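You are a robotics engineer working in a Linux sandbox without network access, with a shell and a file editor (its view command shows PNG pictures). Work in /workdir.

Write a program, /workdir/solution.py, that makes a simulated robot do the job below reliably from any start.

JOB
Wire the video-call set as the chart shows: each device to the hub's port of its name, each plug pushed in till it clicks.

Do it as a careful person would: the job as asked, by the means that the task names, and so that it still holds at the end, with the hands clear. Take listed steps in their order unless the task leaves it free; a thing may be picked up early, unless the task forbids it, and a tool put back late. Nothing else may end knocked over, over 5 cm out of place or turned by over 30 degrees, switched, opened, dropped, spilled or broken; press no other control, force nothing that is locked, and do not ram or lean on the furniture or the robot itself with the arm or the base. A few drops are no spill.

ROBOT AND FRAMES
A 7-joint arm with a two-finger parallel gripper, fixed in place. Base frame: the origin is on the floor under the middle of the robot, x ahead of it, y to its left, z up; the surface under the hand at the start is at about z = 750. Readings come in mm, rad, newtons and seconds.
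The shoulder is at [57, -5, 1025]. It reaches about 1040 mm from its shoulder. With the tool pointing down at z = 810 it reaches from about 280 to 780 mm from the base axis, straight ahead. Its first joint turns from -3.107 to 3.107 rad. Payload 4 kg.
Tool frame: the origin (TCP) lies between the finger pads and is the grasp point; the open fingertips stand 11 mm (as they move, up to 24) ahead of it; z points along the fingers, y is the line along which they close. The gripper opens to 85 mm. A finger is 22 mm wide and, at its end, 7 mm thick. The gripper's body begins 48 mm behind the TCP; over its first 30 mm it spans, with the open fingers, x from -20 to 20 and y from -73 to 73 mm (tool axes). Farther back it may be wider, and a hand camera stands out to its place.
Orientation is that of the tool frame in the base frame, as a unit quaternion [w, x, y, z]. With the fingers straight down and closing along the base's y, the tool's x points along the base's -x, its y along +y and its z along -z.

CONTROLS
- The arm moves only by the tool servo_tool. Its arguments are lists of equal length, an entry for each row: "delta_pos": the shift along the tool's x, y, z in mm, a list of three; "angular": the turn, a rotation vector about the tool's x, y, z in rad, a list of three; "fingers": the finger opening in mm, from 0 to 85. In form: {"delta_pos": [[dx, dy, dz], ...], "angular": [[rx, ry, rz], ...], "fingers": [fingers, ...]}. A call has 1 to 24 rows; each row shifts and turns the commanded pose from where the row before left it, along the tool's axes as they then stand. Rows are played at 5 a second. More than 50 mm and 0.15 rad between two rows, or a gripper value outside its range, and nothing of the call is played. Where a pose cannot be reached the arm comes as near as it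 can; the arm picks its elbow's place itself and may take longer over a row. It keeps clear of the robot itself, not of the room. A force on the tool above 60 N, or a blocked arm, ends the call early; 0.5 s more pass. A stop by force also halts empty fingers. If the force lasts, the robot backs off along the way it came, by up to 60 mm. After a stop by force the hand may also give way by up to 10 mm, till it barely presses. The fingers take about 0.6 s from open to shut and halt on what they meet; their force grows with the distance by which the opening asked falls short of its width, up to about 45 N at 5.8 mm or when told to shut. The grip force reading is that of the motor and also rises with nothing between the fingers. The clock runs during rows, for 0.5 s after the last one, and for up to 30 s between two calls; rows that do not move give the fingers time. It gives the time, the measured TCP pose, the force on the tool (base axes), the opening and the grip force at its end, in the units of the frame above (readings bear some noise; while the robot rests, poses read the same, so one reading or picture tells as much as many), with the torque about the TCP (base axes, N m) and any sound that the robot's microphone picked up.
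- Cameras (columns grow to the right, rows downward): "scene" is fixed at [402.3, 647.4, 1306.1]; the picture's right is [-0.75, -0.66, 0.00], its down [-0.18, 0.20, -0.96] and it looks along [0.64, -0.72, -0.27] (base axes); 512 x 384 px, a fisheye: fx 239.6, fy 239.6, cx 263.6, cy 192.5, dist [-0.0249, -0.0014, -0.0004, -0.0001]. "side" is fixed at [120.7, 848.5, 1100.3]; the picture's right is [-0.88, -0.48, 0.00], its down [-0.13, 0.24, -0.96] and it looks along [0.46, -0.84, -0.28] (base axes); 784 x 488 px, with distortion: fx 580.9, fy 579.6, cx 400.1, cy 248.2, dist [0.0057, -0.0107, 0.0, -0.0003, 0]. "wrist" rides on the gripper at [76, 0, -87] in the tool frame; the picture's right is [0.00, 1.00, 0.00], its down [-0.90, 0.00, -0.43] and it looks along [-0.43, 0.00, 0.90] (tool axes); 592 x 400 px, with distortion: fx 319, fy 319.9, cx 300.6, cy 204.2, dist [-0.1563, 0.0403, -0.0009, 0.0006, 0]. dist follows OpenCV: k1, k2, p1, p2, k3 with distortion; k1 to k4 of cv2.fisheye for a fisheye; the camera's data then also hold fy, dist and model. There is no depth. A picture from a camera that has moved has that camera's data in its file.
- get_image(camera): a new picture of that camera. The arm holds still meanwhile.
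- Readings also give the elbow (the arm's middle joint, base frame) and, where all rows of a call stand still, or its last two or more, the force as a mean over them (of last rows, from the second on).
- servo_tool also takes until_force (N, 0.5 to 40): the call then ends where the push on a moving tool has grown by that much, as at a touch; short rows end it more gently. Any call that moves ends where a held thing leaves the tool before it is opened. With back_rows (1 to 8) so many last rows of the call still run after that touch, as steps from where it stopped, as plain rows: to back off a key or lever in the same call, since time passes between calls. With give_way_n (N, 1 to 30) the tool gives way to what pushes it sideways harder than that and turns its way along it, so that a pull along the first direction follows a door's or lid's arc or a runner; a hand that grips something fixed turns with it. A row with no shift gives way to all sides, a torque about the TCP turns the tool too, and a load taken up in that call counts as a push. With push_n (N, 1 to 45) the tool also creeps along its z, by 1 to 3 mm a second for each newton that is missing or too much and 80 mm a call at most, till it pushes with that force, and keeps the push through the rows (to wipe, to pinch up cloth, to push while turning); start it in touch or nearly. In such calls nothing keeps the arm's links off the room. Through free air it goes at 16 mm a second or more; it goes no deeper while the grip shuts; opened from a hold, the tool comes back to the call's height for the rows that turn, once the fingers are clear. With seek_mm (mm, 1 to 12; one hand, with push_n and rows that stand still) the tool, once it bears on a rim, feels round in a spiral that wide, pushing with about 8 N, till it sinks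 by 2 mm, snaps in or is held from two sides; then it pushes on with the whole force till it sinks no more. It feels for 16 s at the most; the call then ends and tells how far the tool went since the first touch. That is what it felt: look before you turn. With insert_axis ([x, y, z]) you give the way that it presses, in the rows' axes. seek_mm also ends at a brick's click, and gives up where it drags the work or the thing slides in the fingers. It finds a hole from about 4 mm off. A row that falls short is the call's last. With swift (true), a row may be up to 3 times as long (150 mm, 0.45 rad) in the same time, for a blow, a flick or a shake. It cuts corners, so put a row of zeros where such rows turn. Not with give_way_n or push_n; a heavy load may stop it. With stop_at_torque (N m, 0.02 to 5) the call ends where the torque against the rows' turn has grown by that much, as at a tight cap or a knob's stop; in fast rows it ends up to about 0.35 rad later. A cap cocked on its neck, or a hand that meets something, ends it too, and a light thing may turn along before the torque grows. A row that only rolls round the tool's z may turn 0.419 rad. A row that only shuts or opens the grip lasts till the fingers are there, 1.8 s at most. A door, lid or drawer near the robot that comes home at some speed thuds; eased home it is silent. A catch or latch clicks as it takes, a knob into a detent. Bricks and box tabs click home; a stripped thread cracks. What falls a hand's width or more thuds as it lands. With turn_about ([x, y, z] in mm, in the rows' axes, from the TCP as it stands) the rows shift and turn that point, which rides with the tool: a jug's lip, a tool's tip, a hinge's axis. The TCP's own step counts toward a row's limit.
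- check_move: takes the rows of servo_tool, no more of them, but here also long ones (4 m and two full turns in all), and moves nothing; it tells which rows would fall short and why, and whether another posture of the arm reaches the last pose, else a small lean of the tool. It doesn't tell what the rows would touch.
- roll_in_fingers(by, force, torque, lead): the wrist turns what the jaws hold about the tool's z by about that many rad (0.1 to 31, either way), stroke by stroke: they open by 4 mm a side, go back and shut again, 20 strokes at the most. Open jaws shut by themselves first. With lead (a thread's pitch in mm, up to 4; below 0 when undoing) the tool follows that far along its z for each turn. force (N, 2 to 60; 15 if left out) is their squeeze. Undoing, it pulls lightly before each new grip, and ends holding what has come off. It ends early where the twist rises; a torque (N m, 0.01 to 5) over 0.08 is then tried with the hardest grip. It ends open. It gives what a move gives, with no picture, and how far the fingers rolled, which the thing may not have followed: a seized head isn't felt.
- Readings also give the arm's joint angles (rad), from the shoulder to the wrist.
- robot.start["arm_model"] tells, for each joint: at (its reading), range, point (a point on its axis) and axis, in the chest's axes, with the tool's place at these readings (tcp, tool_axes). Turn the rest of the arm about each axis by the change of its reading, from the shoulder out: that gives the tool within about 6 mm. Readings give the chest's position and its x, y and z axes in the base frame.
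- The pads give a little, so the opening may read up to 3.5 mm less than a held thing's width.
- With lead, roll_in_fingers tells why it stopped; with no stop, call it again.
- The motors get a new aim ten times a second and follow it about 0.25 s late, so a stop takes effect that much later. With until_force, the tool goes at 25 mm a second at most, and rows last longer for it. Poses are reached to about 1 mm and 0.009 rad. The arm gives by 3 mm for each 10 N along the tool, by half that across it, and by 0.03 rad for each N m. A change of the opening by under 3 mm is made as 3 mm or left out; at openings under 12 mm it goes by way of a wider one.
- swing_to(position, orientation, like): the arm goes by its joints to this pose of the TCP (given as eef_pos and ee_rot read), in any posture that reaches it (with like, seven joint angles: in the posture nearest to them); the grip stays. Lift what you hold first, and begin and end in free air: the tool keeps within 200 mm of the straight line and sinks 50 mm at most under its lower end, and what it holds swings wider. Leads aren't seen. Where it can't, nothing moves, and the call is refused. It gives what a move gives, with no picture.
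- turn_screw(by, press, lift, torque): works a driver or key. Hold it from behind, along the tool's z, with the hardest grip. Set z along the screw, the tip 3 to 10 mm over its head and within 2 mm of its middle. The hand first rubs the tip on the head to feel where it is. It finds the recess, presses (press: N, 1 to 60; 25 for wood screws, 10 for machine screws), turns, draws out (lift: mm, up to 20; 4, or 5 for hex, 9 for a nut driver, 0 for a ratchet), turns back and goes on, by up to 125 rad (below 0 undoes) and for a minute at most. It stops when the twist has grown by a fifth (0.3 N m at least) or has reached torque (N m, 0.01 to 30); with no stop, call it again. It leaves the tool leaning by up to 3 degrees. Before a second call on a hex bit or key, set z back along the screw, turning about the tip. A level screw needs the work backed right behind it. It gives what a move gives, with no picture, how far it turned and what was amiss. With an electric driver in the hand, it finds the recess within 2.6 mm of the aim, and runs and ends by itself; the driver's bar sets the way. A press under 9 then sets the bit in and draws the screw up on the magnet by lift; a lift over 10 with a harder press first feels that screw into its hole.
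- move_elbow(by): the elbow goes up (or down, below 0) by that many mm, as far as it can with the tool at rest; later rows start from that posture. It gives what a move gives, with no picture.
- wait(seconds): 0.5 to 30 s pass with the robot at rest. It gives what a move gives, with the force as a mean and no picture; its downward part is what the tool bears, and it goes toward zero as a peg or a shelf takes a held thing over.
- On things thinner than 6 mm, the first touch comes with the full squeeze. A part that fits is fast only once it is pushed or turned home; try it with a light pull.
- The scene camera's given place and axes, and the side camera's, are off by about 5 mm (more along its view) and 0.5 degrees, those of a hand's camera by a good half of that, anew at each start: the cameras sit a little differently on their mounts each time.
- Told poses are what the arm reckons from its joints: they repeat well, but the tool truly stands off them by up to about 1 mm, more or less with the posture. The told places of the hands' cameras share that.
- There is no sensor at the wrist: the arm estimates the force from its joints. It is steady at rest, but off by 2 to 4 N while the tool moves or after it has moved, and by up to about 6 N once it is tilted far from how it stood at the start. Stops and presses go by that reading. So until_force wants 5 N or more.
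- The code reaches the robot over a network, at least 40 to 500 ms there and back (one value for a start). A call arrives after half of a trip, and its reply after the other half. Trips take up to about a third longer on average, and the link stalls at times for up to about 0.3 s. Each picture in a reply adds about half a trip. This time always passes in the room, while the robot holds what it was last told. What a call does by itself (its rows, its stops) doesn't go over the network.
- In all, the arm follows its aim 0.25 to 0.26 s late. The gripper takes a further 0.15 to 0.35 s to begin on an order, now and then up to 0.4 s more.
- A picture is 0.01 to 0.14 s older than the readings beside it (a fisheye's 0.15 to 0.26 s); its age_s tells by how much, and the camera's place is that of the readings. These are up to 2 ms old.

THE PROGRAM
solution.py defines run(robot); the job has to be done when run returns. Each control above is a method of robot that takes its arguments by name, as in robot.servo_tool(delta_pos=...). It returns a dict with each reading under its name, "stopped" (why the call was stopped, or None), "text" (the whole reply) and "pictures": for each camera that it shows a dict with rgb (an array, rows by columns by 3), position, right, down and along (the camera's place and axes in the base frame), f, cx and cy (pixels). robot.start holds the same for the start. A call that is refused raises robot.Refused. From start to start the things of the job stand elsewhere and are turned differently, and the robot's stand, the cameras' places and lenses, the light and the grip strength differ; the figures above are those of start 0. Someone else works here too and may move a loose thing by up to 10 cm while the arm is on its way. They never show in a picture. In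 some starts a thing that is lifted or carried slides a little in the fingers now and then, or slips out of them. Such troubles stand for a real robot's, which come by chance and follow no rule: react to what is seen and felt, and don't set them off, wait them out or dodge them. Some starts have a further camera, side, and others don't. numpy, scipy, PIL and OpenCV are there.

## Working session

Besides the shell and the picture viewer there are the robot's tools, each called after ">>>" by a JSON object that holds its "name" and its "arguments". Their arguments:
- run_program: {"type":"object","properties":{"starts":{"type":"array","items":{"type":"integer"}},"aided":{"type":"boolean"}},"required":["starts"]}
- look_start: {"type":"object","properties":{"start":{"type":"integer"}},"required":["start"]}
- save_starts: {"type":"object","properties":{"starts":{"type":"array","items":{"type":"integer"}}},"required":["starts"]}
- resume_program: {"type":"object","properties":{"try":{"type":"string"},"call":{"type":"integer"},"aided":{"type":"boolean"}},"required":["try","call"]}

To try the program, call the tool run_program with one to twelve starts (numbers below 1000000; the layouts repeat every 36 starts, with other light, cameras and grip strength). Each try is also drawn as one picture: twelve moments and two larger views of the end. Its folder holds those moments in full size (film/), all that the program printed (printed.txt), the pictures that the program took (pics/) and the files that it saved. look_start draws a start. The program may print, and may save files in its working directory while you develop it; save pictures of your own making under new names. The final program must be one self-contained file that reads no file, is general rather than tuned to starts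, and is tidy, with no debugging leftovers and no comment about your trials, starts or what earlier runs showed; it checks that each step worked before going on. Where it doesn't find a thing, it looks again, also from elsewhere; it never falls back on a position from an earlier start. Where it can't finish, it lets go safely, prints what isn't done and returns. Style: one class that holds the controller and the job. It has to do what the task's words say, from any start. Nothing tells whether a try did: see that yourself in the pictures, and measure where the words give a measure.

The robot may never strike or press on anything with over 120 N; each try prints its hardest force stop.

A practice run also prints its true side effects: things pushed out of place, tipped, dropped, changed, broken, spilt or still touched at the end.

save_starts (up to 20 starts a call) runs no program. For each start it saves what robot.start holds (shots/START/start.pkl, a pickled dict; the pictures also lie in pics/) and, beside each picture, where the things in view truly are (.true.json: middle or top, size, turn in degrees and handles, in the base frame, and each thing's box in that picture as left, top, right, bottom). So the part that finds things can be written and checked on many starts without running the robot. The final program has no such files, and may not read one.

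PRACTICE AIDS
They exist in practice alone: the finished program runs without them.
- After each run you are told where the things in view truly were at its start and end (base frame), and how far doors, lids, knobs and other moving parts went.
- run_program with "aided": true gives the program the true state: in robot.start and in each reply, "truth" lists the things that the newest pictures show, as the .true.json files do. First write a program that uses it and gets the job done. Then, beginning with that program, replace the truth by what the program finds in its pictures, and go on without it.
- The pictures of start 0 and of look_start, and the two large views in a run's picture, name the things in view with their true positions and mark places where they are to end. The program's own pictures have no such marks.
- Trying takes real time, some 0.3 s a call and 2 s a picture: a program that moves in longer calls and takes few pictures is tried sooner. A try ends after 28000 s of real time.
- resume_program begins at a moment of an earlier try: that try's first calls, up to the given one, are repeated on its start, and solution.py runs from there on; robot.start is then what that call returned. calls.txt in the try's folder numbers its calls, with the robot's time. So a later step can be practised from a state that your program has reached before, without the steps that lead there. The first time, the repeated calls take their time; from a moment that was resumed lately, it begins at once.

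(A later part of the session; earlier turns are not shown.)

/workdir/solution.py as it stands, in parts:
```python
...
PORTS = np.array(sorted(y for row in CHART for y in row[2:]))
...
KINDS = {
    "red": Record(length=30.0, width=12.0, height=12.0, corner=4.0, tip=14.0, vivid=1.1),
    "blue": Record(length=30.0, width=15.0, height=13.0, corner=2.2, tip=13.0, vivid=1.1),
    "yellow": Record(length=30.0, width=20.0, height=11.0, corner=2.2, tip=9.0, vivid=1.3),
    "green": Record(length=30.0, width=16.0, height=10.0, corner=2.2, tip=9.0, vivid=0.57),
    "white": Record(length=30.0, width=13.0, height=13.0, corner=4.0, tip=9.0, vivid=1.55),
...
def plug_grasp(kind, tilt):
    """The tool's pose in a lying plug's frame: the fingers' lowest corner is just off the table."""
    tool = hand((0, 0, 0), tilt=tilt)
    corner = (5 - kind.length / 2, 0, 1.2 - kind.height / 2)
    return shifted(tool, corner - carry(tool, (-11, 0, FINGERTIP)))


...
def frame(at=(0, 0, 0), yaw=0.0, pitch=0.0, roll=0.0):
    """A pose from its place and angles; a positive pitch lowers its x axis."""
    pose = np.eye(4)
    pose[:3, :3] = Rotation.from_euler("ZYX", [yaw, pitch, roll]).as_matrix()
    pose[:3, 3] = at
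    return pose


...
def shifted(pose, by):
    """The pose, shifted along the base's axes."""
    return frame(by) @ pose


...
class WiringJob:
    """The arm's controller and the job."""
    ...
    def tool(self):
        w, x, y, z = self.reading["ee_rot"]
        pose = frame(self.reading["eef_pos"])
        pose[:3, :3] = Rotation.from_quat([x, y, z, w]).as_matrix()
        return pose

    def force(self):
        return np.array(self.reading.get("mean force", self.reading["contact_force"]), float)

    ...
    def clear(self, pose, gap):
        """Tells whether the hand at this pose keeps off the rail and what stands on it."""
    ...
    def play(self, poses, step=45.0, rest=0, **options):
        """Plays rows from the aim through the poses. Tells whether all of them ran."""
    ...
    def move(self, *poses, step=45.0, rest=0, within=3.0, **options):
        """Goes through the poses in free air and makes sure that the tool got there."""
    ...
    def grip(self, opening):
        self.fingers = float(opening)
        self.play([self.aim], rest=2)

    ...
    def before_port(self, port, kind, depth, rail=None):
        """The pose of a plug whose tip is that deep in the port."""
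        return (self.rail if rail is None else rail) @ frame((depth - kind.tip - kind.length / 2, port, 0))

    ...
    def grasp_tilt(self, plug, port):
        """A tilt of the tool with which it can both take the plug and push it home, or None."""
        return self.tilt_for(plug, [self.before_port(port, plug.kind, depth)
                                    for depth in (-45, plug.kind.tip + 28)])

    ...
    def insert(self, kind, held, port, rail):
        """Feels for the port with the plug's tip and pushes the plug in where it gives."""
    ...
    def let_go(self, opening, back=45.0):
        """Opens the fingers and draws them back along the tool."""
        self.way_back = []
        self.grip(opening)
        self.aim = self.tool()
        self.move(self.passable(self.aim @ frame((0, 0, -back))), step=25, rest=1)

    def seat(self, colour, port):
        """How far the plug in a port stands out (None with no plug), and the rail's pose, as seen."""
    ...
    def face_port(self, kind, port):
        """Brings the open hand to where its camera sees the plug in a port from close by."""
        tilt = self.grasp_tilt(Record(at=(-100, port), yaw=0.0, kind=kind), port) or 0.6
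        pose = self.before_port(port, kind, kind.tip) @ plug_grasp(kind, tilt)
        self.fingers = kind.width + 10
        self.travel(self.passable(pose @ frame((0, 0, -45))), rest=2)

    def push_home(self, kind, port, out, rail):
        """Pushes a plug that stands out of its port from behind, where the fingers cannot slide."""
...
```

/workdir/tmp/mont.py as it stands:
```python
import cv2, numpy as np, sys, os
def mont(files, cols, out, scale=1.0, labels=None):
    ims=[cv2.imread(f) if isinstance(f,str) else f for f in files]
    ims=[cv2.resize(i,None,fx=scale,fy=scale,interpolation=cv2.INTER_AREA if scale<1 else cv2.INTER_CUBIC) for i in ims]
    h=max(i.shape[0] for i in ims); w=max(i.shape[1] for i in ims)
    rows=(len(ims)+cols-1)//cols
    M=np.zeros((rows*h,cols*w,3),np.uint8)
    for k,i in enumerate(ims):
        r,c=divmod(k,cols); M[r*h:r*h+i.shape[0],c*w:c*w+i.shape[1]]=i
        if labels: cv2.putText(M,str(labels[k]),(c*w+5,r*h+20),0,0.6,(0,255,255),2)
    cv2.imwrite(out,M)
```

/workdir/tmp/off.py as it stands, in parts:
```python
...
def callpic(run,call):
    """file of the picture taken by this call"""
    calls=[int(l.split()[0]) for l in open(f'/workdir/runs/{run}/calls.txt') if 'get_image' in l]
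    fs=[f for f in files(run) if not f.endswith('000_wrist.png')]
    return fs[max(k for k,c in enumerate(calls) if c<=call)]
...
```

View /workdir/tmp/a.png

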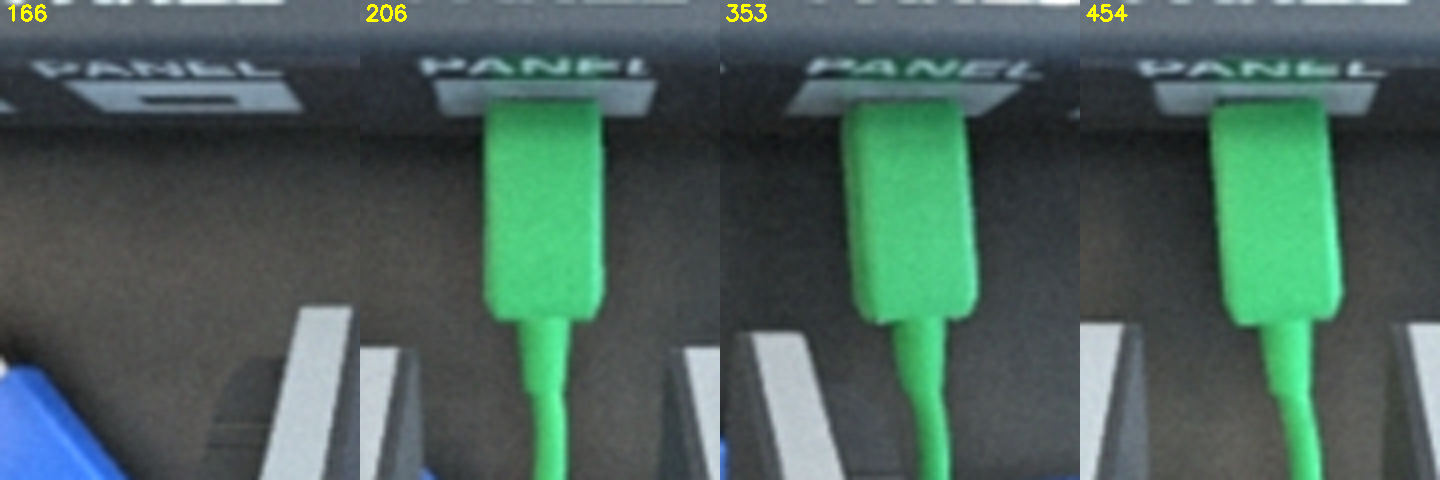

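```bash
cd /workdir && cat mk.sh && cat > tmp/latch.py <<'EOF'

def run(robot):
    import pickle
    j = WiringJob(Record(start=pickle.load(open(f"/workdir/shots/{72030 % 36}/start.pkl", "rb"))))
    j.robot, j.reading = robot, robot.start
    j.note = j.checkpoint = lambda *a: None
    j.aim = j.tool()
    j.mount, j.rail, j.bloom = pickle.load(open("/workdir/runs/057_start72030/calib.pkl", "rb"))[:3]
    j.home = set(PORTS)
    kind, port = KINDS["green"], -22.0
    j.face_port(kind, port)
    out, rail = j.seat("green", port)
    print("out before", out)
    tilt = j.grasp_tilt(Record(at=(-100, port), yaw=0.0, kind=kind), port) or 0.6
    pose = j.before_port(port, kind, kind.tip - 1.0, rail) @ frame((0, -1.0, 0)) @ plug_grasp(kind, tilt)
    j.move(pose, step=15, rest=2, within=1.0)
    j.heard.clear()
    idle = j.force()
    j.grip(0)
    print("gap", j.reading["finger_gap"], "force", (j.force() - idle).round(1), j.heard)
    start = j.aim = j.tool()
    for back in (0.5, 1.0, 1.5, 2.0):
        j.play([shifted(start, -rail[:3, 0] * back)], step=3, rest=3)
        print("pull", back, "moved", (j.tool()[:3, 3] - start[:3, 3]).round(2), "force", (j.force() - idle).round(1), j.heard)
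        if (j.force() - idle)[0] > 4.5:
            break
    j.play([start], step=3, rest=3)
    j.let_go(kind.width + 10)
    out, rail = j.seat("green", port)
    print("out after pull", out, j.heard)
    j.push_home(kind, port, out, rail)
    print("heard on a firm push", j.heard, "out", j.seat("green", port)[0])
EOF
./mk.sh tmp/latch.py && tail -3 solution.py
```

```text
#!/bin/bash
# usage: mk.sh tail.py ...
cd /workdir; cat src/[a-z]_*.py > main.py; cat main.py "$@" > solution.py; python3 -m py_compile solution.py
    print("out after pull", out, j.heard)
    j.push_home(kind, port, out, rail)
    print("heard on a firm push", j.heard, "out", j.seat("green", port)[0])
```

>>> {"name": "resume_program", "arguments": {"try": "057_start72030", "call": 467}}

```text
start 72030: the program ran to its end; ended at 927 s after 30 calls; force stops 0; side effects: none; picture: runs/058_start72030/film.png
truly, at the start (base frame, mm): red lead middle [541.0, -18.0, 755.0]; red plug middle [634.0, 15.0, 757.0], turned -88.0 degrees; red plug middle [647.0, -43.0, 757.0], turned -89.0 degrees; blue lead middle [541.0, 45.0, 754.0]; blue plug middle [614.0, 115.0, 756.0], turned -61.0 degrees; blue plug middle [643.0, 67.0, 756.0], turned -62.0 degrees; yellow lead middle [564.0, 481.0, 752.0]; yellow plug middle [665.0, 470.0, 755.0], turned -112.0 degrees; yellow plug middle [644.0, 418.0, 755.0], turned -112.0 degrees; green lead middle [547.0, -345.0, 752.0]; green plug middle [636.0, -295.0, 755.0], turned -77.0 degrees; green plug middle [649.0, -350.0, 755.0], turned -77.0 degrees; blue lead middle [548.0, -85.0, 753.0]; blue plug middle [644.0, -121.0, 756.0], turned -125.0 degrees; blue plug middle [612.0, -167.0, 756.0], turned -125.0 degrees; white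 lead middle [538.0, 327.0, 753.0]
truly, at the end (base frame, mm): red lead middle [616.0, 277.0, 766.0]; red plug middle [699.0, 395.0, 786.0], turned -90.0 degrees; red plug middle [698.0, 160.0, 786.0], turned -91.0 degrees; blue lead middle [608.0, 216.0, 774.0]; blue plug middle [699.0, 116.0, 786.0], turned 90.0 degrees; blue plug middle [699.0, 315.0, 786.0], turned 91.0 degrees; yellow lead middle [604.0, 154.0, 766.0]; yellow plug middle [697.0, 235.0, 786.0], turned -90.0 degrees; yellow plug middle [696.0, 72.0, 786.0], turned -90.0 degrees; green lead middle [604.0, -54.0, 766.0]; green plug middle [696.0, 28.0, 785.0], turned -90.0 degrees; green plug middle [696.0, -135.0, 786.0], turned -91.0 degrees; blue lead middle [609.0, -111.0, 769.0]; blue plug middle [698.0, -17.0, 786.0], turned -88.0 degrees; blue plug middle [698.0, -214.0, 786.0], turned -92.0 degrees; white lead middle [613.0, -178.0, 772.0]
out before 1.3819128685886426
gap 16.4 force [-0.4  0.2  0.4] []
pull 0.5 moved [0. 0. 0.] force [-0.4  0.6  0.6] []
pull 1.0 moved [0. 0. 0.] force [-0.3  0.7  0.6] []
pull 1.5 moved [-0.1  0.   0. ] force [1.9 1.2 0.3] []
pull 2.0 moved [-0.1  0.1  0. ] force [2.8 0.6 0.3] []
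out after pull 1.3803031741193763 []
heard on a firm push [] out 0.5203264064965651
```

```bash
cd /workdir && cp tmp/final_056.py solution.py && cmp solution.py runs/057_start72035/solution.py && echo restored && cd tmp && python3 - <<'EOF'
import sys; sys.path.insert(0,'/workdir/tmp')
from off import *
def calls(run): return [int(l.split()[0]) for l in open(f'/workdir/runs/{run}/calls.txt') if 'get_image' in l]
print([c for c in calls('057_start72025') if 170<c<260]); print([c for c in calls('057_start72029') if 125<c<200]); print([c for c in calls('057_start72030') if 290<c<325])
fs=[];lab=[]
a=[c for c in calls('057_start72025') if c<=220][-3:]+[c for c in calls('057_start72025') if c>220][:1]
b=[c for c in calls('057_start72029') if c<=155][-3:]+[c for c in calls('057_start72029') if c>155][:1]
c_=[300,302,312,314]
for r,cs in (('057_start72025',a),('057_start72029',b),('057_start72030',c_)):
    fs+=[callpic(r,c) for c in cs]; lab+=cs
mont(fs,4,'/workdir/tmp/a.png',0.65,lab)
EOF
```

```text
restored
[173, 176, 178, 180, 185, 220, 222, 224, 226, 228, 230, 235, 246, 249, 251, 253, 255, 257]
[129, 131, 133, 138, 155, 159, 161, 163, 165, 167, 169, 174, 183, 186, 189, 191, 196]
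[291, 294, 296, 298, 300, 302, 312, 314, 316, 318, 320]
```

View /workdir/tmp/a.png

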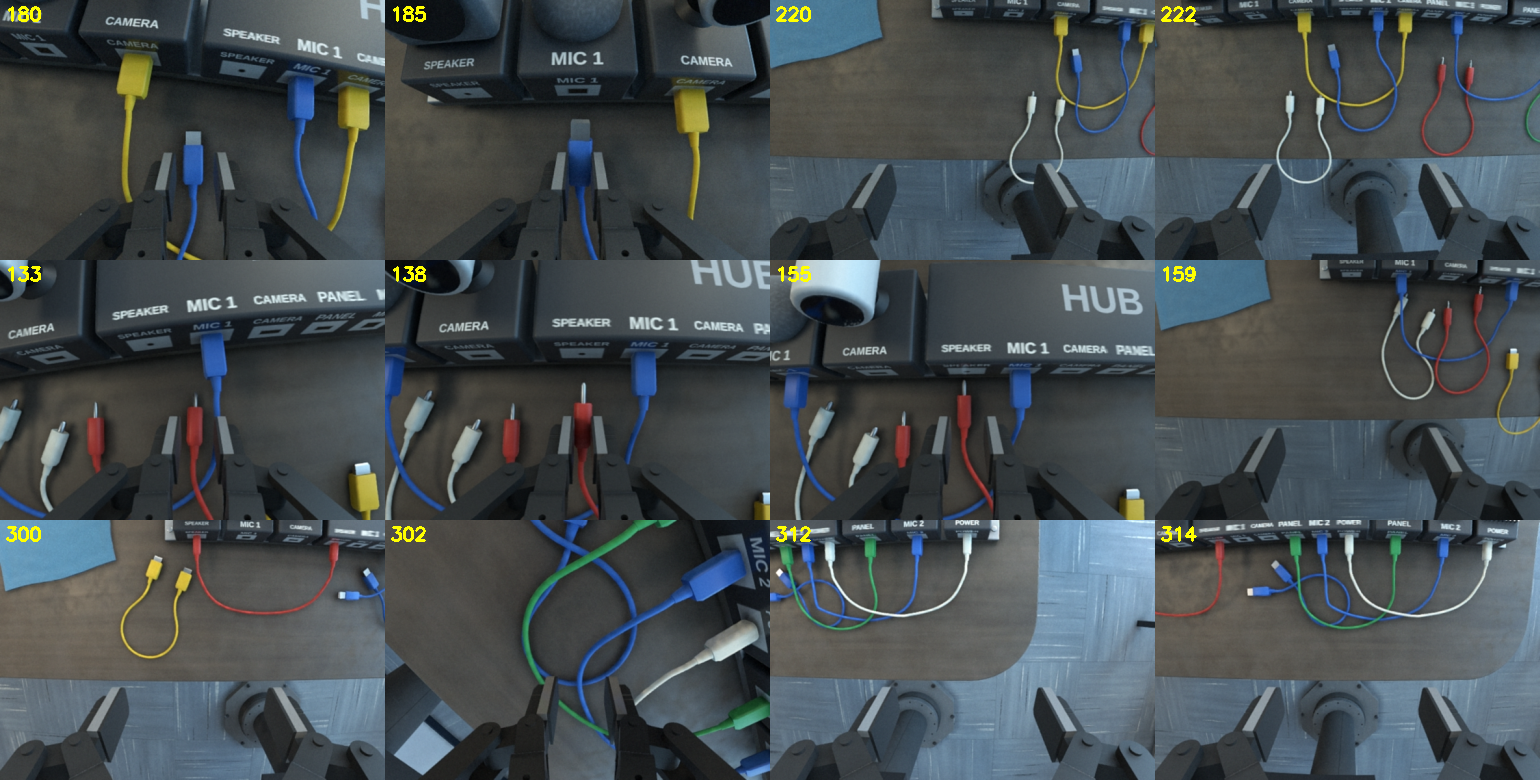

